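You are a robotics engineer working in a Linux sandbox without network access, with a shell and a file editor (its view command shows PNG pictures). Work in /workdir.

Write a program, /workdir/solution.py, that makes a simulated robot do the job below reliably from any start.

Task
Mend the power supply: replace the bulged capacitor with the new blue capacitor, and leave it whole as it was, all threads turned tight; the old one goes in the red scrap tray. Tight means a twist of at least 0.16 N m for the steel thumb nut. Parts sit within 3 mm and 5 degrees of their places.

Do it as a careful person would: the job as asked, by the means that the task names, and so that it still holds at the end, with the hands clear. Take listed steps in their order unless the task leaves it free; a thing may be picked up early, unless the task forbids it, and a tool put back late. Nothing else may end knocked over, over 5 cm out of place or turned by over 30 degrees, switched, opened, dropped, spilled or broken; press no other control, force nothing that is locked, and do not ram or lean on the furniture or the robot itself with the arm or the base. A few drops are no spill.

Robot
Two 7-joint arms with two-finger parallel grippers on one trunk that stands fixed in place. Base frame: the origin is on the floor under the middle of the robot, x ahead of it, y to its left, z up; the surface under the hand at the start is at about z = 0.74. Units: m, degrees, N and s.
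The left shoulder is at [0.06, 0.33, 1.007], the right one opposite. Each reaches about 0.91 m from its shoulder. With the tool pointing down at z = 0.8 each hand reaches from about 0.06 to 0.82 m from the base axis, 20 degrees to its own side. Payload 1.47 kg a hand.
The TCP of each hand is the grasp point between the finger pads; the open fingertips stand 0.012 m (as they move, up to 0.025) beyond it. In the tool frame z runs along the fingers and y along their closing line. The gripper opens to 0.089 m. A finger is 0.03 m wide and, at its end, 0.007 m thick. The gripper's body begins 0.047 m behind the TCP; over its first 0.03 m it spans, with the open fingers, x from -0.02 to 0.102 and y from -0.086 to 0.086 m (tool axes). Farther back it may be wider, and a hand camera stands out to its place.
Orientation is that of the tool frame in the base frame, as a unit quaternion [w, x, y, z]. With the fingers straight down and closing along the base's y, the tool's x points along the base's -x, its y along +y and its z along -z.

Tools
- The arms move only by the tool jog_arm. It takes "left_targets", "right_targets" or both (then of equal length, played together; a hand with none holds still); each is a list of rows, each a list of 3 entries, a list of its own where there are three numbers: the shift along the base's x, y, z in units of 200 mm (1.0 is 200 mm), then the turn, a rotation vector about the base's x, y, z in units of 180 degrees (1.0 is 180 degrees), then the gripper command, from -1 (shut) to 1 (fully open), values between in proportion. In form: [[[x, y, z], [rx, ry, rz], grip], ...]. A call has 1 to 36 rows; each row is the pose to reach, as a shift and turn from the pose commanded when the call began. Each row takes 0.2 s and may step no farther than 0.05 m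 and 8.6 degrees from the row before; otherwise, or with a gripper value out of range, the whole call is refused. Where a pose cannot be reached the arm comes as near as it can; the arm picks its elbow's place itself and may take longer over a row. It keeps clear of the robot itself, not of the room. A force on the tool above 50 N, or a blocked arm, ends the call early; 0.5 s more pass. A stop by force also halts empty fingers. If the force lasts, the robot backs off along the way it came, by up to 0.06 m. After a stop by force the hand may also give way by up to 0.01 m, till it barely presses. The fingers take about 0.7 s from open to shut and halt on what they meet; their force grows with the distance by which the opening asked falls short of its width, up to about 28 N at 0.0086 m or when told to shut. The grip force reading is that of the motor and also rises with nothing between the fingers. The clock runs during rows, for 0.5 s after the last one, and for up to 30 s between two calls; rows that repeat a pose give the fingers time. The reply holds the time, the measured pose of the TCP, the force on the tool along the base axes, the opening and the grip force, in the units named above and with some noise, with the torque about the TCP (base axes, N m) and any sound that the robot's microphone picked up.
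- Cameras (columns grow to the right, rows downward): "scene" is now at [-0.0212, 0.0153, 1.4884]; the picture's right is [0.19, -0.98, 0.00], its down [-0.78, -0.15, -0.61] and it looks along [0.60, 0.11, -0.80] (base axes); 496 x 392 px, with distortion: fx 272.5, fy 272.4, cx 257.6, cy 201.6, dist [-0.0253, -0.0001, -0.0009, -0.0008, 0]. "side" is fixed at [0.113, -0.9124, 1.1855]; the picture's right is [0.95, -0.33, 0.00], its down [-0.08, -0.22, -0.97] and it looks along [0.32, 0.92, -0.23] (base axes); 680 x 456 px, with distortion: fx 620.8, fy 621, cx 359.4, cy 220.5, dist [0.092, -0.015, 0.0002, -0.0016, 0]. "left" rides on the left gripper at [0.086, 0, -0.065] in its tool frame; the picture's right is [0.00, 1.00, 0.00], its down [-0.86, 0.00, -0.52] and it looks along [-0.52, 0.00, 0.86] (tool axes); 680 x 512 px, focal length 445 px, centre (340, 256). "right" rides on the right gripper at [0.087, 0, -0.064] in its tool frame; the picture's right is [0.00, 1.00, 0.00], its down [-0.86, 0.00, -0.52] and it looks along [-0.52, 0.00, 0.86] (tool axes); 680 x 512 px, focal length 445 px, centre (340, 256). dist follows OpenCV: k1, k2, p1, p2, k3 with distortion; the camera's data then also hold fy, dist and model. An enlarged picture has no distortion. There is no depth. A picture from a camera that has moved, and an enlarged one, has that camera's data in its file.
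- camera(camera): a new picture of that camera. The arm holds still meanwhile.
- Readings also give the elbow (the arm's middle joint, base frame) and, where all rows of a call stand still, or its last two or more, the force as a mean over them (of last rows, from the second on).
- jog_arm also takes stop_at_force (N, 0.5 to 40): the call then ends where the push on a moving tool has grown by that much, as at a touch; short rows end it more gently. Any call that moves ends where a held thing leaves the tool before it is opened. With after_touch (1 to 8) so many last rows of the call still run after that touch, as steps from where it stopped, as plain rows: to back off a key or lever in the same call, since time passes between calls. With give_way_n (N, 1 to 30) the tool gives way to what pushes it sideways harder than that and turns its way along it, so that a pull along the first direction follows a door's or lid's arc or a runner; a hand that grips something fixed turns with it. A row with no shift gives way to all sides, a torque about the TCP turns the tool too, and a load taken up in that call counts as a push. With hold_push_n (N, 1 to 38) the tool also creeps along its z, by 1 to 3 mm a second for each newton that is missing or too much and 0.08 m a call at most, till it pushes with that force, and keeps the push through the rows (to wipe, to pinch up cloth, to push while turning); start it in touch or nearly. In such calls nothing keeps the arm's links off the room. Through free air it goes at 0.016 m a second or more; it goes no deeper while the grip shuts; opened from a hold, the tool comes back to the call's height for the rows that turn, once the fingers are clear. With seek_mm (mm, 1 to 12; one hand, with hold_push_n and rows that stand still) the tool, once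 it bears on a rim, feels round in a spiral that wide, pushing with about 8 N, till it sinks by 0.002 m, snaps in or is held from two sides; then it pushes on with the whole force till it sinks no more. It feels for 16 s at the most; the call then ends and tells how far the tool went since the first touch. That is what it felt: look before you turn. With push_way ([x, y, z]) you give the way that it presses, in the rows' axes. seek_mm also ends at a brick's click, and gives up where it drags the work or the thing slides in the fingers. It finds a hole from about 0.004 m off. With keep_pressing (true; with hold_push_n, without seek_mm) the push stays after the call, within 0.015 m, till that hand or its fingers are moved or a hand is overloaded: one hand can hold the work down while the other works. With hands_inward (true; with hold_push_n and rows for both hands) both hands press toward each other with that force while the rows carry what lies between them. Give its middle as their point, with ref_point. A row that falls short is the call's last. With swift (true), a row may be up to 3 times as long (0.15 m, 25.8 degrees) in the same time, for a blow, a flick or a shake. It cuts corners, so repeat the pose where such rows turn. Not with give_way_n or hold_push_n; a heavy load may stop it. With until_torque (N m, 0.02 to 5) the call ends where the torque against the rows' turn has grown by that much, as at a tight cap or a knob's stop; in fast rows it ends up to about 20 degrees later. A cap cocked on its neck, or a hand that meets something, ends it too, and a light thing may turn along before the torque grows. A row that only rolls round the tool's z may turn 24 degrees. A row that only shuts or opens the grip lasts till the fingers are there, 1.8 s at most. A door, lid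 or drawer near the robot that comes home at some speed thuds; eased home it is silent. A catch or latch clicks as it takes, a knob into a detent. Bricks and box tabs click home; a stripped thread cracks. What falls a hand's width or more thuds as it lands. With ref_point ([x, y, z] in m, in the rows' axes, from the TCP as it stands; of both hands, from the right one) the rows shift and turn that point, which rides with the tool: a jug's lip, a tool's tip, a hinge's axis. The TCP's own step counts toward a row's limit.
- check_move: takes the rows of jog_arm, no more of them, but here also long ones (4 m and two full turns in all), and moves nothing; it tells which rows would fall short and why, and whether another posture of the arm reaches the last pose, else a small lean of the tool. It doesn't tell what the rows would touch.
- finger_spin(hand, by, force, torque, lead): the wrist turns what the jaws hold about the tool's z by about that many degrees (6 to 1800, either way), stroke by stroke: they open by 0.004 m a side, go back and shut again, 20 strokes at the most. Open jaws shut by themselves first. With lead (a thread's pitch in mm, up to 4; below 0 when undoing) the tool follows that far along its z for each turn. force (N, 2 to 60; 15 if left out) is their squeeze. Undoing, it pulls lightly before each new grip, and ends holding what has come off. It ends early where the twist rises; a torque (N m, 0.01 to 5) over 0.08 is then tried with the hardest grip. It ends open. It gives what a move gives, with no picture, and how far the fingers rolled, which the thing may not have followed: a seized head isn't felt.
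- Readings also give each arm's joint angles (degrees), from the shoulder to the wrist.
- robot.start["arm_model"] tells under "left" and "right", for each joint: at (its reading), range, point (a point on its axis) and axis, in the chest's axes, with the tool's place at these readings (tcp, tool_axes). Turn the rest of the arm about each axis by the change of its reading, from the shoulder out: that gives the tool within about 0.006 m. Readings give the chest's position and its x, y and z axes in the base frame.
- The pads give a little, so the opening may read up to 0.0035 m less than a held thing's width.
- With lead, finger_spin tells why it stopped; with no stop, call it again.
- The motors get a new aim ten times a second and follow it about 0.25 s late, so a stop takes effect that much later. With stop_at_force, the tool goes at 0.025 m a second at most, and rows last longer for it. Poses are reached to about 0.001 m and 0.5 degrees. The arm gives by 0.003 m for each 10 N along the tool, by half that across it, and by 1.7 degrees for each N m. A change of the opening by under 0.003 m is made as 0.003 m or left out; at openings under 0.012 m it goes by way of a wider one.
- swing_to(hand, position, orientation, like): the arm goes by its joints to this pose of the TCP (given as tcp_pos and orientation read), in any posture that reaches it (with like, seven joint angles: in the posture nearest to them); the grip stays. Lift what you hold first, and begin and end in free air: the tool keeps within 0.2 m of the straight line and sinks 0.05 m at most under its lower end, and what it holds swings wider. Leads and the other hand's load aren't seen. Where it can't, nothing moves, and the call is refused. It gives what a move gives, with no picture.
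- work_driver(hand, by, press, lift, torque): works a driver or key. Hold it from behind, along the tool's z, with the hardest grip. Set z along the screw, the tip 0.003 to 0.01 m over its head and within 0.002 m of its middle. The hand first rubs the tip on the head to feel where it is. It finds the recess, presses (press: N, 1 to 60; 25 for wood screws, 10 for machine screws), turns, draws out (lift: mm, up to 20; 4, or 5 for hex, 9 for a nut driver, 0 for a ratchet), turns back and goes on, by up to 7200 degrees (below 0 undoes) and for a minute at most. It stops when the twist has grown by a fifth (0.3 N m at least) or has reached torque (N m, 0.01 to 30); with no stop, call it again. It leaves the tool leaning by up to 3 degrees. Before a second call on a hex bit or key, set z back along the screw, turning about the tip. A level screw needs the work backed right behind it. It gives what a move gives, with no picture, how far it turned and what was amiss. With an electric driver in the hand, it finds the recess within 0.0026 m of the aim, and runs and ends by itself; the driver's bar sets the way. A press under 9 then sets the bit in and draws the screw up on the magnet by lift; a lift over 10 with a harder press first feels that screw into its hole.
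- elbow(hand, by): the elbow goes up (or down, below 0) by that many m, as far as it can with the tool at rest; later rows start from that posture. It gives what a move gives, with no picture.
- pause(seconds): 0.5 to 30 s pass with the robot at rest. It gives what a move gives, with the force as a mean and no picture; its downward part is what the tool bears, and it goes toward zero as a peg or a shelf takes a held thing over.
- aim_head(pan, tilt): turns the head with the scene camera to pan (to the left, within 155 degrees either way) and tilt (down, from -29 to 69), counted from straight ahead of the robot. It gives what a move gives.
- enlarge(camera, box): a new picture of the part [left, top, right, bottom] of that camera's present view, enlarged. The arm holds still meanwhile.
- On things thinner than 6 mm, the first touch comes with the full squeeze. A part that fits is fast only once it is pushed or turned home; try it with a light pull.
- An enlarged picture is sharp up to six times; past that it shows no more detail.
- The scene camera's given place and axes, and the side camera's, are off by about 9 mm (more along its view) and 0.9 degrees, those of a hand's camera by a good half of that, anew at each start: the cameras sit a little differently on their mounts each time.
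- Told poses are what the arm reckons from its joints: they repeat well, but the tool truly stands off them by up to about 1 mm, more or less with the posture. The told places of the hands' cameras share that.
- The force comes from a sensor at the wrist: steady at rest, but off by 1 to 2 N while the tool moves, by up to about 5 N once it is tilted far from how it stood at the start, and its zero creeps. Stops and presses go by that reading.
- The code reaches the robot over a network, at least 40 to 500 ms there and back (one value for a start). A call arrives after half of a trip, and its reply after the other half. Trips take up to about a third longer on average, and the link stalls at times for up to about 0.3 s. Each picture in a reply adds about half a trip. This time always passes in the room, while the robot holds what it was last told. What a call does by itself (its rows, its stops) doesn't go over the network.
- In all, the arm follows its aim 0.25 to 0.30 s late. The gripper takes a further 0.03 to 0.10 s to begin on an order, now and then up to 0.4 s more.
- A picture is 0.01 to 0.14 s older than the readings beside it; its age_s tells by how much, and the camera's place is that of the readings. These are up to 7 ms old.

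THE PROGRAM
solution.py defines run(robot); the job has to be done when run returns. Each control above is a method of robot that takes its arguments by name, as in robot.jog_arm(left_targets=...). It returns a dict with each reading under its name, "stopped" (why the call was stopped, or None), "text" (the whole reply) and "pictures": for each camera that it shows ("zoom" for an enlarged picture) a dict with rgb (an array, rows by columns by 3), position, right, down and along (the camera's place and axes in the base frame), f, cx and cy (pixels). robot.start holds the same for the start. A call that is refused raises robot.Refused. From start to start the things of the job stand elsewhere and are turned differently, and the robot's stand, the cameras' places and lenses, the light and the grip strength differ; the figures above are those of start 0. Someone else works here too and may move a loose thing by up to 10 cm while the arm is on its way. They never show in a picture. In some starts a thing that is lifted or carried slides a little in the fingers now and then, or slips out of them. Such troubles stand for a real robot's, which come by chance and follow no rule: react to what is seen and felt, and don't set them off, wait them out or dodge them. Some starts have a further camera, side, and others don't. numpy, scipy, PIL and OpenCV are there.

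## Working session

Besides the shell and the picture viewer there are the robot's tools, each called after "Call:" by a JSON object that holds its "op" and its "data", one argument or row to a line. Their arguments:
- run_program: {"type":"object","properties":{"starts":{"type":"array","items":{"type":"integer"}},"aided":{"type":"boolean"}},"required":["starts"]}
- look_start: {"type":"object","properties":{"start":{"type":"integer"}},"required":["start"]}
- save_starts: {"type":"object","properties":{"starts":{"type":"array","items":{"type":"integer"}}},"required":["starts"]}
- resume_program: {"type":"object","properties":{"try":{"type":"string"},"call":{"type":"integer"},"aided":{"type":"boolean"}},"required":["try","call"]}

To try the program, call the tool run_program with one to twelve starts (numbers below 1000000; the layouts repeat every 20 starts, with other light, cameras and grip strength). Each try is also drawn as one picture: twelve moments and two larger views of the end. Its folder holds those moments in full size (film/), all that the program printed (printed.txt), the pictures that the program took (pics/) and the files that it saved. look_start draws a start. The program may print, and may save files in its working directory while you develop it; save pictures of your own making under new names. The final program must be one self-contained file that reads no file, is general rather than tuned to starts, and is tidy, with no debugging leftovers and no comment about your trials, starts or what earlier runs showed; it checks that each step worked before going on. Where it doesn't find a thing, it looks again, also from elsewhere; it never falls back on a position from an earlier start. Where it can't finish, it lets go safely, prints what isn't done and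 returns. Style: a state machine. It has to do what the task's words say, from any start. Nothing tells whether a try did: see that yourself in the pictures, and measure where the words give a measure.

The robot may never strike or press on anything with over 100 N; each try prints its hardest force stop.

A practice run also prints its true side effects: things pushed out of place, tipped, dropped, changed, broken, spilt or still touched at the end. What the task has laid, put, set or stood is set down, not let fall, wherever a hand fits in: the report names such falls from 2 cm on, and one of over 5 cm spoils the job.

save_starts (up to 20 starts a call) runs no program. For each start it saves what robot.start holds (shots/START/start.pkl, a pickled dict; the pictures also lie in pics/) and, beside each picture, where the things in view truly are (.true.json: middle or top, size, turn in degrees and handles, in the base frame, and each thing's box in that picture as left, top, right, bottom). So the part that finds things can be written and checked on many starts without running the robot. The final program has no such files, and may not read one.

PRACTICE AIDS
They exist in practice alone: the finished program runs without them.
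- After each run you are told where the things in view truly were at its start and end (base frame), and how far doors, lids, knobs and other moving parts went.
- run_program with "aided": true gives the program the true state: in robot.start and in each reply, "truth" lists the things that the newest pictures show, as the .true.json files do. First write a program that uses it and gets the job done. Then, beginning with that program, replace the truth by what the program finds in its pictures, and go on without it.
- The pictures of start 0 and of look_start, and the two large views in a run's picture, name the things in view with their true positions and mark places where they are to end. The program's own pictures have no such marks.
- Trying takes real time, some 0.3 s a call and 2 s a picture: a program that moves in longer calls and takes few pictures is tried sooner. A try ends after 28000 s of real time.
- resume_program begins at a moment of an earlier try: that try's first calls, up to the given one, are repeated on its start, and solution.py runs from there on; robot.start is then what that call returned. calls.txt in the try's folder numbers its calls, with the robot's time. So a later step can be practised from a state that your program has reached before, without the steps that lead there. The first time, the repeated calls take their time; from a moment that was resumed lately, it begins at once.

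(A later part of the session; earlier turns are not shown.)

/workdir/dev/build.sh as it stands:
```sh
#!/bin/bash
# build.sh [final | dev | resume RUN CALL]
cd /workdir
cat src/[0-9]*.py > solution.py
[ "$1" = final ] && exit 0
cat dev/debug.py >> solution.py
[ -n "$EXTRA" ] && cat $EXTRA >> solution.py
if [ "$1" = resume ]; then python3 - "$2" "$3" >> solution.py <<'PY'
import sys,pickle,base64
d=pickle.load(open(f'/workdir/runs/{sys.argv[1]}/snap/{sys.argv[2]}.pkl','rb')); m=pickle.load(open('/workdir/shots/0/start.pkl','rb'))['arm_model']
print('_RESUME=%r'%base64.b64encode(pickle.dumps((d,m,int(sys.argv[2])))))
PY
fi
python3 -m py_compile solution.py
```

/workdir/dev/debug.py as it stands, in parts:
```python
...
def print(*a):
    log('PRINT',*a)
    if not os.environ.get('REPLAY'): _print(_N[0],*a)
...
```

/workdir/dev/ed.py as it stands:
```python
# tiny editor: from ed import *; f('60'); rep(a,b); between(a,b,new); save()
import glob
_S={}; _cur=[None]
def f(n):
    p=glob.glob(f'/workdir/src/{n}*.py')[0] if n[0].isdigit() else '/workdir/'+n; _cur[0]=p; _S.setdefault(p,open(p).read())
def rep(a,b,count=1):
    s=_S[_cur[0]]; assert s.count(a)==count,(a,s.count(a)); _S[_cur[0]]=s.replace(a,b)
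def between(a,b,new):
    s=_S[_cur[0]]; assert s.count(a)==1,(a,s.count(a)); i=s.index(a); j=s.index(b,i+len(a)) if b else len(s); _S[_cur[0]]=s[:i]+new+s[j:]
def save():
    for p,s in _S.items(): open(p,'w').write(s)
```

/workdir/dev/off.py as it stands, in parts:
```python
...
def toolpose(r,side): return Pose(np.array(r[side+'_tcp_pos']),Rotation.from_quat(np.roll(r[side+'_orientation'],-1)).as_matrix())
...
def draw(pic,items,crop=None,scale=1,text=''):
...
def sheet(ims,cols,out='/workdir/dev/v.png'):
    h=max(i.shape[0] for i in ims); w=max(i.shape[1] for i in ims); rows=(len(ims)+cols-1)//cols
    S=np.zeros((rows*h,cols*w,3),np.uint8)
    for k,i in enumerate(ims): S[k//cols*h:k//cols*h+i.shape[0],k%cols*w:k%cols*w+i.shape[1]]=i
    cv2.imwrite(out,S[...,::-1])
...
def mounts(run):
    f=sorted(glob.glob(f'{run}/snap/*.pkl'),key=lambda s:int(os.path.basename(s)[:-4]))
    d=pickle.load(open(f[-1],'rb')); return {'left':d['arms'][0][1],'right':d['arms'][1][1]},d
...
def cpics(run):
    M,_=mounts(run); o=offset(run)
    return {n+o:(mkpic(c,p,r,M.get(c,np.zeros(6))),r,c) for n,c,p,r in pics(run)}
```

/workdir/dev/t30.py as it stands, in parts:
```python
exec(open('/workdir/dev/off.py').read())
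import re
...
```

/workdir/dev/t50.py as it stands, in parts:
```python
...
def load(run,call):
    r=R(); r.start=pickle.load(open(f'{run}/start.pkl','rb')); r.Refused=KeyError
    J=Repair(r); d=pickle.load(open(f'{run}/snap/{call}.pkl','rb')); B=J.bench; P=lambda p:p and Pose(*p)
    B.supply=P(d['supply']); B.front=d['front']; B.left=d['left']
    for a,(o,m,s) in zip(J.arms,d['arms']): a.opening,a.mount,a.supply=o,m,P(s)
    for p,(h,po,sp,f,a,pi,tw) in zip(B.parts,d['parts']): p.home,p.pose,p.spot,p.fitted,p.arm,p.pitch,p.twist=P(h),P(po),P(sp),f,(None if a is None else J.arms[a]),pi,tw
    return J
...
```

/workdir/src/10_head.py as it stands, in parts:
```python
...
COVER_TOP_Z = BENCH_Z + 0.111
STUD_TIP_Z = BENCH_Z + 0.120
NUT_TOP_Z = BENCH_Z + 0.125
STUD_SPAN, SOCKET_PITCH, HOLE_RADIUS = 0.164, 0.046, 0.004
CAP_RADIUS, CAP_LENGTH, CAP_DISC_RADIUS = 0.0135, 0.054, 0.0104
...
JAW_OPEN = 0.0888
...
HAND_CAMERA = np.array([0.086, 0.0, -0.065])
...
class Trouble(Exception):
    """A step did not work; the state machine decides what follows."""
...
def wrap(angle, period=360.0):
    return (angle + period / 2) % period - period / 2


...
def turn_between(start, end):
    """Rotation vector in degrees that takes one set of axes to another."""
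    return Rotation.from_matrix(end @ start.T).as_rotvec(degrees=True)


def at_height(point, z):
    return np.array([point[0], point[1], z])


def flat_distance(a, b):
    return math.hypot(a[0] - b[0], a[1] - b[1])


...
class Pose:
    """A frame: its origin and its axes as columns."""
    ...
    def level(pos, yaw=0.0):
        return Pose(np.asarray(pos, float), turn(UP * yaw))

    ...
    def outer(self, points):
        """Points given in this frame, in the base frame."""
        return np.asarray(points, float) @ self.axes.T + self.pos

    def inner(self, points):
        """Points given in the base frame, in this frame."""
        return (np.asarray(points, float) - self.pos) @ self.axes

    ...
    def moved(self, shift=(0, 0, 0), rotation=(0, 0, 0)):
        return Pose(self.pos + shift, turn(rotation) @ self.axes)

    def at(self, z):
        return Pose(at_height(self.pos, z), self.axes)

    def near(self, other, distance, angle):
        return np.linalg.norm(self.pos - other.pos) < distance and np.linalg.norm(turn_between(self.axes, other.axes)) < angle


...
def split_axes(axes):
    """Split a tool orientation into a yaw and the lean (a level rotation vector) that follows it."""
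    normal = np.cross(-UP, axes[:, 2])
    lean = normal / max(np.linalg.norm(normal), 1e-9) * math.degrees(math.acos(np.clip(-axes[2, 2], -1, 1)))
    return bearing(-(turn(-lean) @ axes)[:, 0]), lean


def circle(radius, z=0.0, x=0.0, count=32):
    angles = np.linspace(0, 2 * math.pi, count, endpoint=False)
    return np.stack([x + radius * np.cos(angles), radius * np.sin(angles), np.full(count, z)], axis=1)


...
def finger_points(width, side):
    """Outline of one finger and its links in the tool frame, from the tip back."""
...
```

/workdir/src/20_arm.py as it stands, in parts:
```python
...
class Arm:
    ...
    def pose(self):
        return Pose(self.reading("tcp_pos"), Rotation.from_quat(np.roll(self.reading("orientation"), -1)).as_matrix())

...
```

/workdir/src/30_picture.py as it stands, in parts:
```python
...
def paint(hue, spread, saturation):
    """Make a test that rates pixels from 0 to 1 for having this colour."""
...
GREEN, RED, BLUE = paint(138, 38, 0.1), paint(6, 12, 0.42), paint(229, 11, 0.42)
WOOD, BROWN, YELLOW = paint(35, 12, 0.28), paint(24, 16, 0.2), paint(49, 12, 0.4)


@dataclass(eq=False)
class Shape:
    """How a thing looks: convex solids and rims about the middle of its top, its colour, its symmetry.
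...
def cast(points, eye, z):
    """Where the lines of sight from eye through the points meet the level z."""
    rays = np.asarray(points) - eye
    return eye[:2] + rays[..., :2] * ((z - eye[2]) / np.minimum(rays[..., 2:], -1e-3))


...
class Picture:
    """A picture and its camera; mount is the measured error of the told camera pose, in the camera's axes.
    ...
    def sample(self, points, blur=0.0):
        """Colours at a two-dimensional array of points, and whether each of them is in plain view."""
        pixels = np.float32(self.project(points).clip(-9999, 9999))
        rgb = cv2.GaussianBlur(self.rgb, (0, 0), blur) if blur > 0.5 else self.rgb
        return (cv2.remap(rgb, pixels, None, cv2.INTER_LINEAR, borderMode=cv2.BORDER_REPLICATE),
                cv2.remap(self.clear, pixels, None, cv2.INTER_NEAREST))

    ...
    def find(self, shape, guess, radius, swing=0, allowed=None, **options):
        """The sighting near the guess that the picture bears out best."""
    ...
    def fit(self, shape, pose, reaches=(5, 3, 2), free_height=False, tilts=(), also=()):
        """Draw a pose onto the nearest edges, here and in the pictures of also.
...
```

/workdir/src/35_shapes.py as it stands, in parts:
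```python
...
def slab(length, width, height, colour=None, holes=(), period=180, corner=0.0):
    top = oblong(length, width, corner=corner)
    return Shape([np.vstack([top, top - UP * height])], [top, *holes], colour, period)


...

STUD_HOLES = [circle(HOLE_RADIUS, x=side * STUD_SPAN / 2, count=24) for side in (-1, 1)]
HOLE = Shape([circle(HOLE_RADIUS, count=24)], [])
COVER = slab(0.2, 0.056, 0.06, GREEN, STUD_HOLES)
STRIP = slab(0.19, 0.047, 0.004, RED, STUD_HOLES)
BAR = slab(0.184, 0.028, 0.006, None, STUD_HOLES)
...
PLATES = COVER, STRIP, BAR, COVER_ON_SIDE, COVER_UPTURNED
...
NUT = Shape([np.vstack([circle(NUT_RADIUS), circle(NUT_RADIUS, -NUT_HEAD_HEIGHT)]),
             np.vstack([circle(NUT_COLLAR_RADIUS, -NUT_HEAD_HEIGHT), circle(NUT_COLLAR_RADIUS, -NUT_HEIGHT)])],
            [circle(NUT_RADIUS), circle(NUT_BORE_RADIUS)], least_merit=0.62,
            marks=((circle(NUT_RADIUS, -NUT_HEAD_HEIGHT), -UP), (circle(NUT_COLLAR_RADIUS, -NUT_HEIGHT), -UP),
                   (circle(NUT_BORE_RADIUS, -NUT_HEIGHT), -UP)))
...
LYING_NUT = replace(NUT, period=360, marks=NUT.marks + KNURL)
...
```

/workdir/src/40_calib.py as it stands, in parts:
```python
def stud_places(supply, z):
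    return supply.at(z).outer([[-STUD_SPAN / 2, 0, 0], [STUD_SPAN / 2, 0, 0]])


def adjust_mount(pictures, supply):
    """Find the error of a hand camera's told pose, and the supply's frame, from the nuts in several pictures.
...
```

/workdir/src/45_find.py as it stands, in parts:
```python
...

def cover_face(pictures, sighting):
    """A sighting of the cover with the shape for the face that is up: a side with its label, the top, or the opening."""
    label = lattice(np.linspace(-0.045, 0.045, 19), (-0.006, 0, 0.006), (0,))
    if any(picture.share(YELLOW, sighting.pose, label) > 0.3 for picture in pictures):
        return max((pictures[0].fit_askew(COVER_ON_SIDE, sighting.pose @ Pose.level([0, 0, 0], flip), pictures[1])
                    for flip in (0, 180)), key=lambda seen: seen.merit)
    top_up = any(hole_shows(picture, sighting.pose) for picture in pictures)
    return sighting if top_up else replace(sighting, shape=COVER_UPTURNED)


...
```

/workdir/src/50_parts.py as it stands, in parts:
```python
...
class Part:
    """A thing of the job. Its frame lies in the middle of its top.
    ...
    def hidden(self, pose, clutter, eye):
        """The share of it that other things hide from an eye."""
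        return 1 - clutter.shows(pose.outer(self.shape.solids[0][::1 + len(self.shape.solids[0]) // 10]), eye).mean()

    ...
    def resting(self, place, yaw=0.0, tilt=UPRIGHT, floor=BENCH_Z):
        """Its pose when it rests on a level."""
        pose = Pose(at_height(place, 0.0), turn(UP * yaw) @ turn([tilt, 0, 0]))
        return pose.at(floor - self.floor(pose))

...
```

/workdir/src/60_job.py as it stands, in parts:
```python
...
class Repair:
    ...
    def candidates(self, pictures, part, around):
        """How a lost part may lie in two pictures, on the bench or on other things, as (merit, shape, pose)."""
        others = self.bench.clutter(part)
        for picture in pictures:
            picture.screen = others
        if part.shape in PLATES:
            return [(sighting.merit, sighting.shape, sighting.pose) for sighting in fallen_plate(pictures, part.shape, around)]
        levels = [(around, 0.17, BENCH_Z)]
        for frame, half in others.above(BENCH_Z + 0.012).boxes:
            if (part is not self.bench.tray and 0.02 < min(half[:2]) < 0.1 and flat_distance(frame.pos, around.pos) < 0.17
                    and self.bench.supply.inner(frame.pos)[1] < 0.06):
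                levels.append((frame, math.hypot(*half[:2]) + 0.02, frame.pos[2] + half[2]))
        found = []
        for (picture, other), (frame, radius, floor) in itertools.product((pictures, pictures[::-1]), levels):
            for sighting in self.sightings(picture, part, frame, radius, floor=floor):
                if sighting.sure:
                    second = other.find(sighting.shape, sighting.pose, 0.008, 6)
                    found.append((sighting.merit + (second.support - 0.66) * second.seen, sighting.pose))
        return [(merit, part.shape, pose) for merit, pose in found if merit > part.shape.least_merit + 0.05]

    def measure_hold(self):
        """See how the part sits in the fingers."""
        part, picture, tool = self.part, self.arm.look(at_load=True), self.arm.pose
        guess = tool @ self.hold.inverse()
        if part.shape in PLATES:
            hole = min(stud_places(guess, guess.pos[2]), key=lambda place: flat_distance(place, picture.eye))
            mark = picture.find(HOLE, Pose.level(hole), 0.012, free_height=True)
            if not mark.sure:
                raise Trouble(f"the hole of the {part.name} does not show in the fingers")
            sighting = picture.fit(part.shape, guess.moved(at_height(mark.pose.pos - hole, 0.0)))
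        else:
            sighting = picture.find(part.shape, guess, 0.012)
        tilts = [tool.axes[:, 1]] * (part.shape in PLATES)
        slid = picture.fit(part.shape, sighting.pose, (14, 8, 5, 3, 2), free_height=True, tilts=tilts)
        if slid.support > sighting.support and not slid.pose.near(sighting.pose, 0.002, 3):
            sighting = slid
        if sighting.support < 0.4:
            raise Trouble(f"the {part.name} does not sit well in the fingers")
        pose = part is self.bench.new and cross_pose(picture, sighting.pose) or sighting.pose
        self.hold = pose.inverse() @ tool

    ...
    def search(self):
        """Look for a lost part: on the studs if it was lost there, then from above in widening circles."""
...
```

View /workdir/dev/v.png

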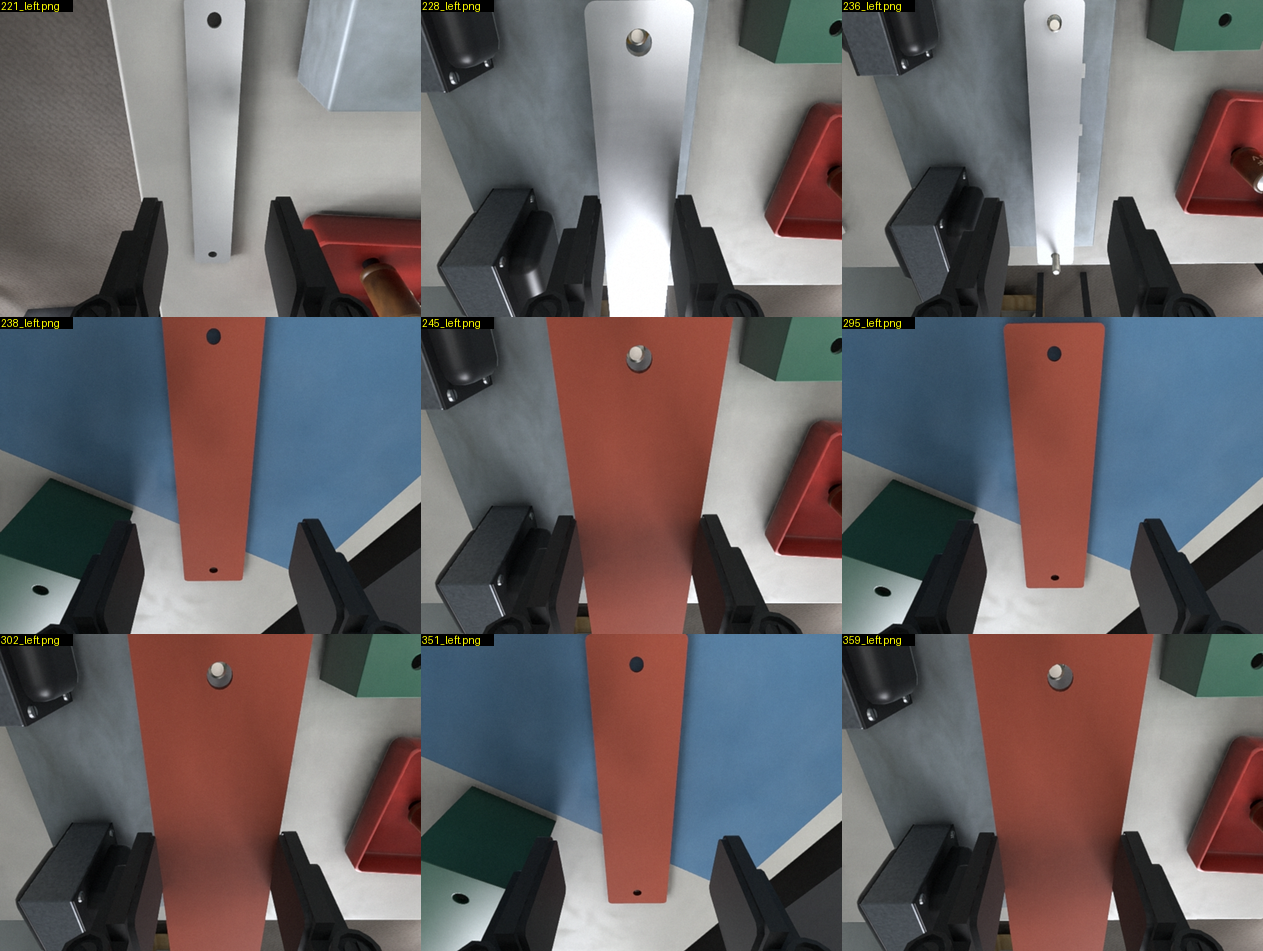

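```bash
cd /workdir && cat > dev/t61.py <<'EOF'
import glob,re,sys
for run in sorted(sum((glob.glob(f'/workdir/runs/{p}*/log.txt') for p in sys.argv[1:]),[])):
    cur=None; out=[]
    for l in open(run):
        if l.startswith('=='):
            cur=None
            if 'put_on' in l: cur=[l.split()[2][:5],re.search(r'call (\d+)',l)[1],0]; out.append(cur)
        elif cur and 'stop_at_force' in l: cur[2]+=1
    print(run[-19:-8],' '.join(f'{a}@{b}:{n-1}' for a,b,n in out))
EOF
python3 dev/t61.py 032 033 034 035 043 051; sed -n 204,256p runs/053_start37/calls.txt | awk '{printf "%.1f ",$2-p; p=$2}'; echo; sed -n 312,320p runs/053_start37/calls.txt | tr '\n' ';'
```

```text
032_start10 clamp@238:1 insul@267:3 cover@286:-1 cover@305:1
032_start11 clamp@186:1 insul@202:1 cover@217:1
032_start12 clamp@283:1 insul@326:1 cover@341:1
032_start13 clamp@185:1 insul@201:1 cover@216:1
/032_start6 
/032_start8 clamp@176:1 insul@192:1 cover@207:1
/032_start9 clamp@193:1 insul@209:1 cover@224:1
/033_start6 
/033_start9 clamp@214:-1 clamp@243:1 insul@259:1 cover@274:1
034_start14 clamp@188:1 insul@204:1 cover@219:1
034_start15 clamp@182:1 insul@198:1 cover@213:1
034_start16 clamp@247:1 insul@263:1 cover@278:1
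034_start17 clamp@198:1 insul@214:-1 insul@235:1 cover@250:1
034_start18 clamp@199:1 insul@215:-1 insul@281:1 cover@296:1
034_start19 clamp@195:5 insul@219:5 cover@242:9 cover@275:9 cover@322:7
/034_start2 clamp@227:1 insul@243:1 cover@258:1
/034_start6 clamp@171:3 insul@207:1 cover@222:1
035_start15 
043_start22 clamp@215:1 insul@231:1 cover@246:1
043_start24 clamp@192:1 insul@208:1 cover@223:1
043_start25 clamp@212:-1
043_start26 clamp@177:5 insul@201:1 cover@216:1
043_start27 clamp@179:1 insul@195:2 cover@212:5
043_start28 clamp@180:4 insul@204:1 cover@219:1
051_start29 clamp@192:1 insul@208:1 cover@223:1
051_start30 clamp@186:1 insul@202:1 cover@217:1
051_start31 clamp@189:1 insul@205:1 cover@220:1
051_start32 clamp@209:1 insul@225:1 cover@240:1
051_start33 clamp@188:1 insul@204:1 cover@219:1
051_start34 clamp@183:4 insul@205:1 cover@220:1
508.1 1.9 2.0 0.8 1.9 0.8 2.0 0.8 2.1 0.8 1.8 0.8 1.7 0.9 2.0 0.8 1.9 0.9 1.8 0.9 1.8 0.8 2.1 0.8 1.9 0.9 1.9 0.8 2.0 0.9 2.0 0.9 1.8 0.8 2.1 0.8 1.8 0.8 2.0 0.8 2.8 5.4 4.1 1.1 1.0 1.8 0.9 0.1 5.2 0.9 1.5 1.3 5.4 
312 682.4 s camera;313 684.2 s jog_arm;314 689.0 s jog_arm;315 690.0 s jog_arm;316 691.0 s jog_arm;317 692.9 s jog_arm;318 693.7 s jog_arm;319 694.0 s camera;320 696.3 s jog_arm;
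```

```bash
cd /workdir && cat >> dev/off.py <<'EOF'
def fpic(run,name,mount=np.zeros(6),width=None,blind=True):
    "picture of a final-build run; the tool pose is derived from the camera's"
    f=glob.glob(f'/workdir/runs/{run}*/pics/{name}*.png')[0]; d=json.load(open(f[:-3]+'json')); d['rgb']=cv2.imread(f)[...,::-1]
    C=np.array([d['right'],d['down'],d['along']]).T; s,c=.5165,.8563
    A=C@np.array([[0,1,0],[-c,0,-s],[-s,0,c]]); A=Rotation.from_matrix(A).as_matrix()
    T=Pose(np.array(d['position'])-A@HAND_CAMERA,A)
    return Picture(d,mount,[T.outer(finger_points(width or JAW_OPEN,s)) for s in(1,-1)] if blind else ()),T
def fcal(run,side,supply):
    names=[os.path.basename(f)[:-4] for f in sorted(glob.glob(f'/workdir/runs/{run}*/pics/*_{side}.png'))][1:7]
    P=[fpic(run,n)[0] for n in names]
    rough=P[0].find(COVER,supply.at(COVER_TOP_Z),0.06,8,reaches=(24,12,6,4),free_height=True).pose.at(0.0)
    return adjust_mount(P,rough)
EOF
cat > dev/t62.py <<'EOF'
exec(open('/workdir/dev/off.py').read())
run='053_start37'; M,S=fcal(run,'left',Pose.level([.495,.165,0],-90)); print(M,S.pos,S.yaw)
ims=[]
for n,sh,z in (('228',BAR,.006),('245',STRIP,.004),('302',STRIP,.004),('359',STRIP,.004),('375',COVER,.06)):
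    pic,T=fpic(run,n,M,blind=False)
    g=S.at(STUD_TIP_Z+.012+z)
    hole=min(stud_places(g,g.pos[2]),key=lambda p:flat_distance(p,pic.eye))
    mark=pic.find(HOLE,Pose.level(hole),.012,free_height=True)
    s=pic.fit(sh,g.moved(at_height(mark.pose.pos-hole,0)))
    sl=pic.fit(sh,s.pose,(14,8,5,3,2),free_height=True,tilts=[T.axes[:,1]])
    print(n,'tool yaw %.2f'%split_axes(T.axes)[0],T.pos,'mark',(mark.pose.pos-hole)*1000,'%.2f'%mark.merit)
    for q in (s,sl): print('    ',(q.pose.pos-g.pos)*1000,'yaw %.2f'%q.pose.yaw,'tilt',turn_between(g.axes,q.pose.axes)[:2],'sup %.2f'%q.support)
    ims.append(draw(pic,[(sh,s.pose)],text=n))
for n,sh,z in (('236',BAR,.844),('366',STRIP,.848),('382',COVER,.851)):
    pic,T=fpic(run,n,M,width=.06); s=pic.find(sh,S.at(z),.008,3,free_height=True); print(n,(s.pose.pos-S.at(z).pos)*1000,'%.2f'%s.pose.yaw,'%.2f'%s.merit)
sheet(ims[1:3],2)
EOF
cd dev && python3 t62.py
```

```text
[-0.002   0.0012  0.005  -0.1384 -0.0891  0.1726] [0.4941 0.1652 0.    ] -89.93012757040998
228 tool yaw 90.24 [0.4936 0.1532 0.8969] mark [ -0.522    1.1349 -10.5754] 0.96
     [-0.6641 -0.9571  0.    ] yaw -89.59 tilt [0. 0.] sup 0.67
     [-0.7263 -1.0708  0.947 ] yaw -89.56 tilt [0.2873 0.0007] sup 0.66
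245 tool yaw 90.33 [0.4927 0.1529 0.8959] mark [ -1.3083   0.899  -10.1266] 0.85
     [-1.6251 -0.6294  0.    ] yaw -89.17 tilt [0. 0.] sup 0.38
     [-1.4707 -4.2931  1.2997] yaw -89.55 tilt [-0.0596 -0.0025] sup 0.54
302 tool yaw 90.25 [0.4938 0.1533 0.8958] mark [ -0.8623   1.1332 -10.7838] 0.87
     [-0.4292 -0.8616  0.    ] yaw -89.81 tilt [0. 0.] sup 0.55
     [-0.3652 -7.8305  0.557 ] yaw -89.97 tilt [-0.0559 -0.001 ] sup 0.52
359 tool yaw 89.84 [0.4929 0.1529 0.8954] mark [-1.8047  1.1868 -9.9174] 0.89
     [-1.332  -0.7816  0.    ] yaw -90.09 tilt [0. 0.] sup 0.62
     [-1.3275  0.1423  0.074 ] yaw -90.08 tilt [-0.0678  0.0001] sup 0.64
375 tool yaw 89.97 [0.4932 0.153  0.9321] mark [-1.2484 -0.5999  0.9262] 0.93
     [-1.0077 -0.4204  0.    ] yaw -90.20 tilt [0. 0.] sup 0.71
     [-1.1288 -0.5959  0.4298] yaw -89.86 tilt [-0.2211 -0.0009] sup 0.91
236 [ 0.3999 -0.0425  1.4723] -90.04 0.84
366 [0.1989 0.5451 0.3286] -90.05 0.91
382 [ 0.9158 -0.5356 -0.0776] -89.85 0.90
```

```bash
cd /workdir && cat > dev/t63.py <<'EOF'
exec(open('/workdir/dev/off.py').read())
run='053_start37'; M=np.array([-0.002,0.0012,0.005,-0.1384,-0.0891,0.1726]); S=Pose.level([.4941,.1652,0],-89.93)
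ims=[]
for n,sh,z in (('228',BAR,.006),('245',STRIP,.004),('302',STRIP,.004),('375',COVER,.06)):
    pic,T=fpic(run,n,M,blind=False); g=S.at(STUD_TIP_Z+.012+z)
    hole=min(stud_places(g,g.pos[2]),key=lambda p:flat_distance(p,pic.eye))
    mark=pic.find(HOLE,Pose.level(hole),.012,free_height=True)
    r=HOLE_RADIUS*(pic.eye[2]-hole[2])/(pic.eye[2]-mark.pose.pos[2]); print(n,r,pic.eye-hole)
    ims.append(draw(pic,[(HOLE,mark.pose)],crop=(mark.pose.pos,32),scale=5,text=n))
for n,sh,z,c in (('221',BAR,.746,None),('238',STRIP,.744,None)):
    pic,T=fpic(run,n,M,width=.06); g=Pose.level(at_height(T.pos,z),split_axes(T.axes)[0]); s=pic.find(sh,g,.03,10)
    for hole in stud_places(s.pose,z):
        mark=pic.find(HOLE,Pose.level(hole),.004,free_height=True); print(n,HOLE_RADIUS*(pic.eye[2]-hole[2])/(pic.eye[2]-mark.pose.pos[2]),mark.merit)
        ims.append(draw(pic,[(HOLE,Pose.level(hole))],crop=(hole,32),scale=5,text=n))
sheet(ims,4)
EOF
cd dev && python3 t63.py
```

```text
228 0.0035354030748451087 [ 0.0018 -0.0124  0.0802]
245 0.0035577324696668515 [ 0.0008 -0.0127  0.0812]
302 0.0035257338074271708 [ 0.0018 -0.0124  0.081 ]
375 0.004061406821012779 [ 0.0007 -0.0129  0.0611]
221 0.00338732309949678 1.0
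221 0.0031756107477531976 1.0
238 0.0034316425748565802 1.0
238 0.0031309903483664786 1.0
```

View /workdir/dev/v.png

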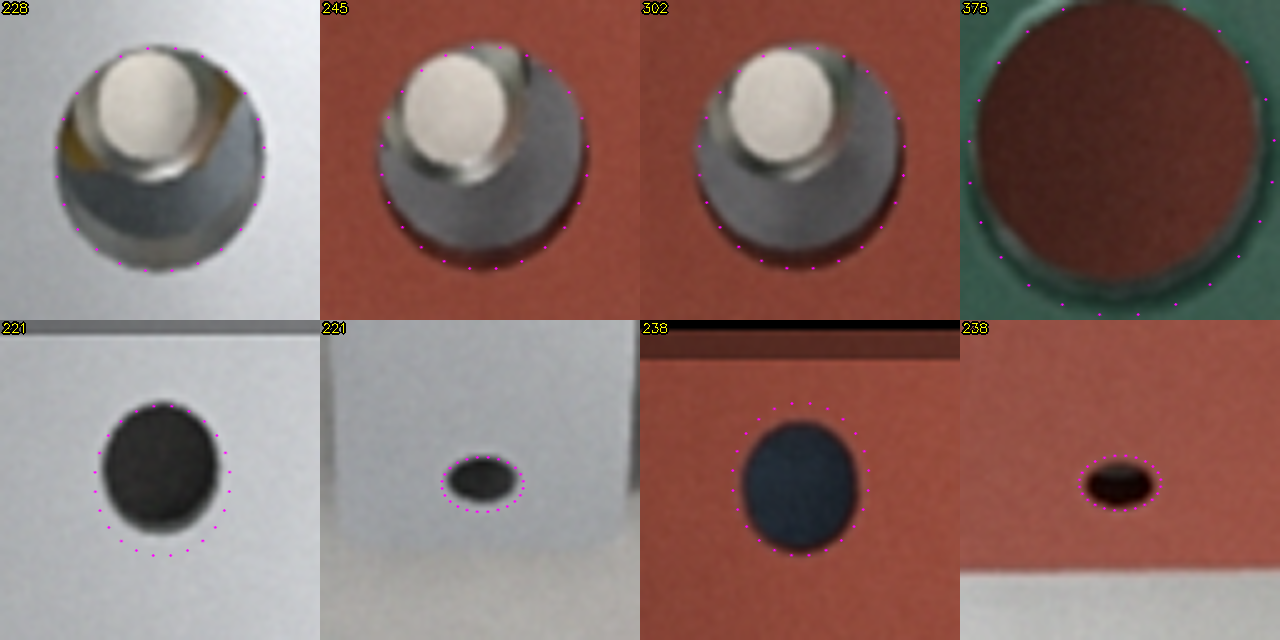

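```bash
cd /workdir && PYTHONPATH=dev python3 - <<'EOF'
from ed import *
f('10')
rep('STUD_SPAN, SOCKET_PITCH, HOLE_RADIUS = 0.164, 0.046, 0.004','STUD_SPAN, SOCKET_PITCH = 0.164, 0.046\nHOLE_RADIUS, COVER_HOLE_RADIUS = 0.0035, 0.004')
f('35')
between('STUD_HOLES = [','LABEL =','''def stud_holes(radius):
    return [circle(radius, x=side * STUD_SPAN / 2, count=24) for side in (-1, 1)]


HOLE = Shape([circle((HOLE_RADIUS + COVER_HOLE_RADIUS) / 2, count=24)], [])
COVER = slab(0.2, 0.056, 0.06, GREEN, stud_holes(COVER_HOLE_RADIUS))
STRIP = slab(0.19, 0.047, 0.004, RED, stud_holes(HOLE_RADIUS))
BAR = slab(0.184, 0.028, 0.006, None, stud_holes(HOLE_RADIUS))
''')
f('45')
rep('''def cover_face(''','''def held_plate(picture, shape, guess, closing_line):
    """Sightings of a plate in the jaws, as it was gripped and as it may have slid, each by its nearer hole; none if that is hidden."""
    def near_hole(pose):
        return min(pose.outer([[-STUD_SPAN / 2, 0, 0], [STUD_SPAN / 2, 0, 0]]), key=lambda hole: flat_distance(hole, picture.eye))

    def pinned(pose):
        return pose.moved([*(cast(mark.pose.pos, picture.eye, near_hole(pose)[2]) - near_hole(pose)[:2]), 0])

    mark = picture.find(HOLE, Pose.level(near_hole(guess)), 0.012, free_height=True)
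    if not mark.sure:
        return []
    gripped, loosely = picture.fit(shape, pinned(guess)), {"free_height": True, "tilts": [closing_line]}
    return [gripped, picture.fit(shape, pinned(picture.fit(shape, gripped.pose, WIDE_REACHES, **loosely).pose), **loosely)]


def cover_face(''')
f('30')
rep('''WOOD, BROWN, YELLOW = paint(35, 12, 0.28), paint(24, 16, 0.2), paint(49, 12, 0.4)
''','''WOOD, BROWN, YELLOW = paint(35, 12, 0.28), paint(24, 16, 0.2), paint(49, 12, 0.4)
WIDE_REACHES = 14, 8, 5, 3, 2
''')
save()
EOF
cat > dev/t64.py <<'EOF'
exec(open('/workdir/dev/off.py').read())
import re
for run in sorted(sum((glob.glob(f'/workdir/runs/{p}*') for p in sys.argv[1:]),[])):
    C=cpics(run); M,d=mounts(run); cur=None; out=[]
    for l in open(run+'/log.txt'):
        if l.startswith('=='): cur=l.split()[2] if 'put_on' in l else None
        elif cur and l.split()[1:2]==['camera']:
            n=int(l.split()[0]); pic,r,c=C[n]; pic=Picture(pic.data,M[c]); T=toolpose(r,c)
            sh={'clamp':BAR,'insulating':STRIP,'cover':COVER}[cur]; key={'clamp':'bar','insulating':'strip','cover':'cover'}[cur]; cur=None
            S=Pose(*d['arms'][c=='right'][2]); g=S.at(STUD_TIP_Z+.012+sh.height)
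            ss=held_plate(pic,sh,g,T.axes[:,1]); ty=split_axes(T.axes)[0]
            out.append(key[:3]+' '+' '.join('%+.2f/%.2f'%(wrap(s.pose.yaw-ty,180),s.support) for s in ss)+(' d=%s'%(g.axes.T@(ss[1].pose.pos-ss[0].pose.pos)*1000).round(1) if ss else '')+(' y=%+.1f'%(T.inner(ss[0].pose.pos)[1]*1000) if ss else ''))
    print(run[-11:],' | '.join(out))
EOF
cd dev && time python3 t64.py 043 051 034_start19
```

```text
034_start19 bar -0.13/0.68 -0.11/0.69 d=[0.1 0.  1.4] y=-1.2 | str -0.01/0.86 -0.07/0.84 d=[-0.   0.   0.2] y=-1.1 | cov -0.04/0.81 +0.04/0.89 d=[-0.1 -0.  -0.1] y=-0.8 | cov +0.02/0.89 -0.02/0.89 d=[-0.   0.  -0.2] y=-0.6 | cov -0.14/0.88 -0.15/0.92 d=[0.1 0.1 0.5] y=-1.2
043_start22 bar +0.05/0.86 +0.01/0.81 d=[0.  0.  0.7] y=-0.8 | str +0.21/0.89 +0.17/0.85 d=[0.  0.  0.5] y=-1.1 | cov +0.12/0.81 +0.05/0.92 d=[-0.1  0.   0. ] y=-0.5
043_start24 bar -0.01/0.71 +0.20/0.64 d=[ 0.  -0.2  1.9] y=+0.6 | str +0.15/0.75 +0.15/0.80 d=[0.  0.  0.1] y=-0.4 | cov +0.15/0.86 +0.16/0.86 d=[-0.1  0.  -0. ] y=-0.6
043_start25 
043_start26 bar +0.24/0.72 +0.25/0.70 d=[ 0.  -0.   0.6] y=+0.2 | str +0.19/0.83 +0.21/0.81 d=[-0.  -0.  -0.4] y=-0.0 | cov +0.14/0.90 +0.15/0.90 d=[-0.  -0.  -0.2] y=+0.2
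043_start27 bar -0.07/0.83 -0.06/0.83 d=[0.1 0.  0.3] y=+0.1 | str -0.13/0.67 -0.13/0.67 d=[ 0. -0. -0.] y=-0.0 | cov -0.11/0.89 -0.14/0.91 d=[-0.1  0.  -0.4] y=+0.3
043_start28 bar +0.01/0.67 +0.08/0.67 d=[ 0.  -0.1  1.1] y=+0.7 | str -0.07/0.71 -0.01/0.80 d=[-0.1  0.1 -0.6] y=+1.0 | cov -0.11/0.90 -0.07/0.98 d=[-0.  -0.1 -0.5] y=+1.0
051_start29 bar +0.04/0.72 +0.06/0.69 d=[-0.1 -0.   0.6] y=-0.1 | str -0.03/0.88 -0.01/0.88 d=[ 0.1  0.1 -0.5] y=-0.2 | cov +0.06/0.81 +0.01/0.85 d=[ 0.1 -0.1 -0.4] y=-0.0
051_start30 bar -0.03/0.72 -0.02/0.70 d=[ 0.  -0.   0.2] y=-0.1 | str -0.24/0.69 -0.31/0.73 d=[-0.3 -0.1 -0.5] y=+0.0 | cov -0.23/0.88 -0.24/0.89 d=[-0.   0.  -0.3] y=+0.1
051_start31 bar -0.00/0.95 +0.00/0.91 d=[0.  0.  0.5] y=+0.0 | str +0.18/0.76 +0.12/0.87 d=[-0.  -0.   0.4] y=-0.0 | cov -0.10/0.91 -0.09/0.90 d=[ 0.  -0.   0.1] y=-0.0
051_start32 bar +0.11/0.81 +0.03/0.80 d=[0.1 0.  1.1] y=+0.0 | str +0.13/0.88 +0.14/0.89 d=[-0.  -0.  -0.4] y=+0.5 | cov +0.10/0.89 +0.10/0.90 d=[0.  0.  0.1] y=+0.4
051_start33 bar +0.19/0.97 +0.17/0.92 d=[ 0.1 -0.   0.5] y=-0.2 | str +0.27/0.84 +0.27/0.85 d=[ 0. -0.  0.] y=-0.4 | cov +0.34/0.76 +0.23/0.91 d=[-0.   0.1 -0.7] y=-0.4
051_start34 bar -0.04/0.67 +0.09/0.86 d=[ 0.1 -0.2 -1.4] y=-0.5 | str +0.21/0.59 +0.05/0.66 d=[ 0.1 -0.   1. ] y=-0.5 | cov +0.20/0.89 +0.19/0.88 d=[-0.   0.  -0.1] y=-0.4
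real	0m17.198s
user	0m15.231s
sys	0m0.843s
```

```bash
cd /workdir && PYTHONPATH=dev python3 - <<'EOF'
from ed import *
f('45')
rep('''    """Sightings of a plate in the jaws, as it was gripped and as it may have slid, each by its nearer hole; none if that is hidden."""''','''    """Sightings of a plate in the jaws, as it was gripped and as it may have slid, both pinned to its nearer hole."""''')
rep('''    if not mark.sure:
        return []
''','''    if not mark.sure:
        raise Trouble("the hole of the plate in the fingers does not show")
''')
rep('''    return [gripped, picture.fit(shape, pinned(picture.fit(shape, gripped.pose, WIDE_REACHES, **loosely).pose), **loosely)]''',
'''    return gripped, picture.fit(shape, pinned(picture.fit(shape, gripped.pose, WIDE_REACHES, **loosely).pose), **loosely)''')
f('60')
between('''        if part.shape in PLATES:
            hole = min(''','''        if sighting.support < 0.4:''','''        if part.shape in PLATES:
            gripped, slid = held_plate(picture, part.shape, guess, tool.axes[:, 1])
        else:
            gripped = picture.find(part.shape, guess, 0.012)
            slid = picture.fit(part.shape, gripped.pose, WIDE_REACHES, free_height=True)
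        sighting = slid if slid.support > gripped.support and not slid.pose.near(gripped.pose, 0.002, 3) else gripped
''')
save()
EOF
cat > dev/t65.py <<'EOF'
exec(open('/workdir/dev/off.py').read())
run='053_start37'; M=np.array([-0.002,0.0012,0.005,-0.1384,-0.0891,0.1726]); S=Pose.level([.4941,.1652,0],-89.93)
for n in ('245','302','359'):
    pic,T=fpic(run,n,M,blind=False); g=S.at(.876)
    print(n,[(((q.pose.pos-g.pos)*1000).round(1),round(q.pose.yaw,2),round(q.support,2)) for q in held_plate(pic,STRIP,g,T.axes[:,1])])
run='053_start38'; M,S=fcal(run,'left',Pose.level([.495,.015,0],-90)); nut=Part('n',NUT,.012,lying_shape=LYING_NUT); ims=[]
for n,p in (('378',None),('380',None),('393',0),('399',0),('401',0),('403',0)):
    pic,T=fpic(run,n,M,width=.0375); c=[.393,.097,0] if p==0 else T.outer([0,0,.06])
    if p is None: c=np.append(cast(pic.eye+pic.axes@[{'378':(277-340),'380':(360-340)}[n]/445,{'378':287-256,'380':300-256}[n]/445,1],pic.eye,.75),0)
    ss=[pic.find(NUT,nut.resting(c,0,t),.012) for t in (0,180)]
    rgb,_=pic.sample(ss[0].pose.outer(circle(.009))[None])
    print(n,ss[0].pose.pos,ss[1].pose.pos,['%.2f'%s.merit for s in ss],np.median(rgb[0],axis=0),(rgb[0].min(1)>245).mean())
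    ims+=[draw(pic,[(NUT,s.pose)],crop=(s.pose.pos,50),scale=2,text=n) for s in ss]
sheet(ims,6)
EOF
cd dev && python3 t65.py
```

```text
245 [(array([-1.5, -0.7,  0. ]), -89.9, 0.72), (array([-1.5, -0.8,  1.3]), -89.55, 0.89)]
302 [(array([-0.5, -0.5,  0. ]), -90.03, 0.81), (array([-0.4, -0.6,  0.6]), -89.98, 0.88)]
359 [(array([-1.4, -0.4,  0. ]), -90.09, 0.87), (array([-1.4, -0.4,  0.1]), -90.09, 0.88)]
378 [ 0.4143 -0.0003  0.754 ] [ 0.417  -0.0002  0.74  ] ['0.56', '0.89'] [109.5057  99.0415  70.3441] 0.0
380 [0.4173 0.0004 0.754 ] [0.4161 0.     0.74  ] ['0.76', '0.85'] [254.6261 247.4119 224.358 ] 0.375
393 [0.3932 0.0978 0.754 ] [0.3931 0.0976 0.74  ] ['1.00', '0.80'] [254.8687 253.9106 252.6973] 1.0
399 [0.3912 0.0962 0.754 ] [0.3936 0.0975 0.74  ] ['0.55', '0.87'] [113.3595 111.1434  99.2402] 0.0
401 [0.3932 0.0987 0.754 ] [0.3931 0.0985 0.74  ] ['1.00', '0.80'] [254.8593 254.7963 254.8427] 1.0
403 [0.3911 0.0965 0.754 ] [0.3935 0.0976 0.74  ] ['0.54', '0.85'] [113.9315 112.4102 100.3802] 0.0
```

View /workdir/dev/v.png

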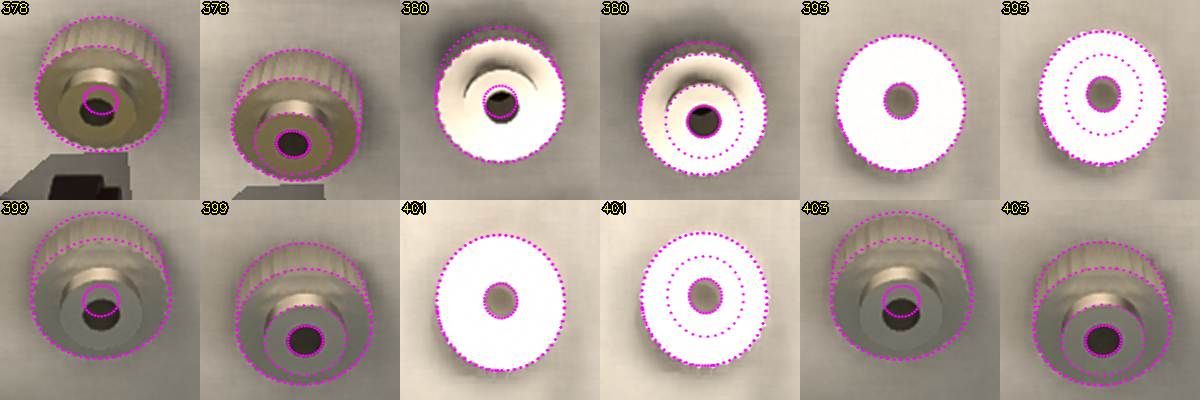

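```bash
cd /workdir && python3 - <<'EOF'
exec(open('/workdir/dev/off.py').read())
for n in ('378','380','393','399'):
    p,T=fpic('053_start38',n); print(n,T.pos,split_axes(T.axes))
EOF
sed -n 1,60p dev/t50.py; cat dev/stress.sh; cat dev/x_stress.py 2>/dev/null | head -60
```

```text
378 [0.3876 0.0209 0.8329] (22.201563806813283, array([-0.2849,  0.2455,  0.    ]))
380 [ 0.4091 -0.0003  0.8344] (-178.08654042298465, array([  0.7977, -19.8011,   0.    ]))
393 [0.3885 0.1136 0.8319] (105.21421291092972, array([-53.0277, -14.4397,   0.    ]))
399 [0.3929 0.0977 0.8318] (24.94762887400242, array([ 0.1317,  0.1213, -0.    ]))
# offline dead ends: random flat drops among the parked things
from off import *
import random, copy
class R: pass
def load(run,call):
    r=R(); r.start=pickle.load(open(f'{run}/start.pkl','rb')); r.Refused=KeyError
    J=Repair(r); d=pickle.load(open(f'{run}/snap/{call}.pkl','rb')); B=J.bench; P=lambda p:p and Pose(*p)
    B.supply=P(d['supply']); B.front=d['front']; B.left=d['left']
    for a,(o,m,s) in zip(J.arms,d['arms']): a.opening,a.mount,a.supply=o,m,P(s)
    for p,(h,po,sp,f,a,pi,tw) in zip(B.parts,d['parts']): p.home,p.pose,p.spot,p.fitted,p.arm,p.pitch,p.twist=P(h),P(po),P(sp),f,(None if a is None else J.arms[a]),pi,tw
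    return J
def snaps(run): return sorted(int(os.path.basename(s)[:-4]) for s in glob.glob(f'{run}/snap/*.pkl'))
def plot(B,text,old=None):
    im=np.full((260,340,3),90,np.uint8)
    def px(P): q=B.supply.inner(P); return np.int32(np.stack([(q[...,0]+.27)*440,(.24-q[...,1])*440],-1))
    cv2.rectangle(im,tuple(px(B.supply.outer([-B.left,-B.front,0])).tolist()),(430,0),(200,200,190),-1)
    for f,h in B.clutter().boxes:
        P=f.outer(lattice((-1,1),(-1,1),(-1,1))*h); cv2.polylines(im,[cv2.convexHull(px(P))],True,(0,0,0),1)
    if old:
        f,h=old; P=f.outer(lattice((-1,1),(-1,1),(-1,1))*h); cv2.polylines(im,[cv2.convexHull(px(P))],True,(255,0,0),1)
    cv2.putText(im,text,(2,12),0,0.42,(255,255,0),1); return im
def chain(J,part):
    B=J.bench; log=[]
    for it in range(8):
        t=next((p for p in B.parts if p.in_the_way),part); J.part=t
        g=B.best_grip(t,t.pose,B.any_grips(t,t.pose),B.clutter(t),-0.003)
        if g:
            if t is part: return True,log
            arm,grip=g; hold=t.pose.inverse()@t.tool_pose(t.pose,grip); t.spot=t.pose; t.in_the_way=False; t.hemmed_in_by=()
            spot=B.parking_spot(t,arm,hold,t.tilt(t.pose))
            if spot is None: log.append('nospot:'+t.name[-5:]); return False,log
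            log.append(('move ' if flat_distance(spot.pos,t.pose.pos)>.002 else 'same ')+t.name[-5:]); t.pose=spot; t.spot=None; continue
        s=J.make_room()
        if s is State.DRAG_OUT:
            c=B.best_drag(t)
            if c is None: log.append('nodrag'); return False,log
            t.pose=t.pose.moved(c[2]); log.append('drag')
    return False,log
if __name__=='__main__':
  rng=random.Random(int(sys.argv[1])); N=int(sys.argv[2]); ims=[]; res=Counter()
  runs=[r for r in sorted(glob.glob('/workdir/runs/034_*')+glob.glob('/workdir/runs/04[3-9]_*')) if os.path.exists(r+'/start.pkl')]
  for k in range(N):
    run=rng.choice(runs); name=rng.choice(sys.argv[3].split(','))
    for c in snaps(run)[::-1]:
        J=load(run,c); B=J.bench; part=next(p for p in B.parts if name in p.name and p is not B.old)
        if not part.fitted and part.pose and all(p.pose or p.fitted for p in B.parts): break
    cl=B.clutter(part)
    while True:
        tilt=rng.choice(part.tilts[:2]); yaw=B.supply.yaw+(rng.choice((0,90,180,270))+rng.gauss(0,8) if rng.random()<.6 else rng.uniform(0,360))
        pose=part.resting(B.supply.outer([rng.uniform(-.2,.25),rng.uniform(-.2,.1),0]),yaw,tilt)
        low,high=part.corners; pts=pose.outer(lattice(*(np.linspace(a,b,n) for a,b,n in zip(low,high,(25 if part in B.plates else 4,5,3)))))
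        if -0.001<cl.gap(pts)<0.012 and B.inland(pts).min()>0: break
    part.pose=pose; part.spot=None; old=part.box(pose); t0=time.time(); ok,log=chain(J,part); res[name,ok,len(log)]+=1
    if log: print(k,os.path.basename(run),c,name,ok,log,round(time.time()-t0,1),flush=True)
    if not ok: ims.append(plot(B,f'{k} {name} '+' '.join(log),old))
  print(sorted(res.items()))
  if ims: sheet(ims[:16],4)
#!/bin/bash
# stress.sh RUN CALL "strip=2,bar=2" "('FIND_OLD',)"
cd /workdir; sed "s/__DROP__/$3/; s/__STOP__/$4/" dev/x_drop.py > dev/x_tmp.py; EXTRA=dev/x_tmp.py dev/build.sh resume $1 $2
```

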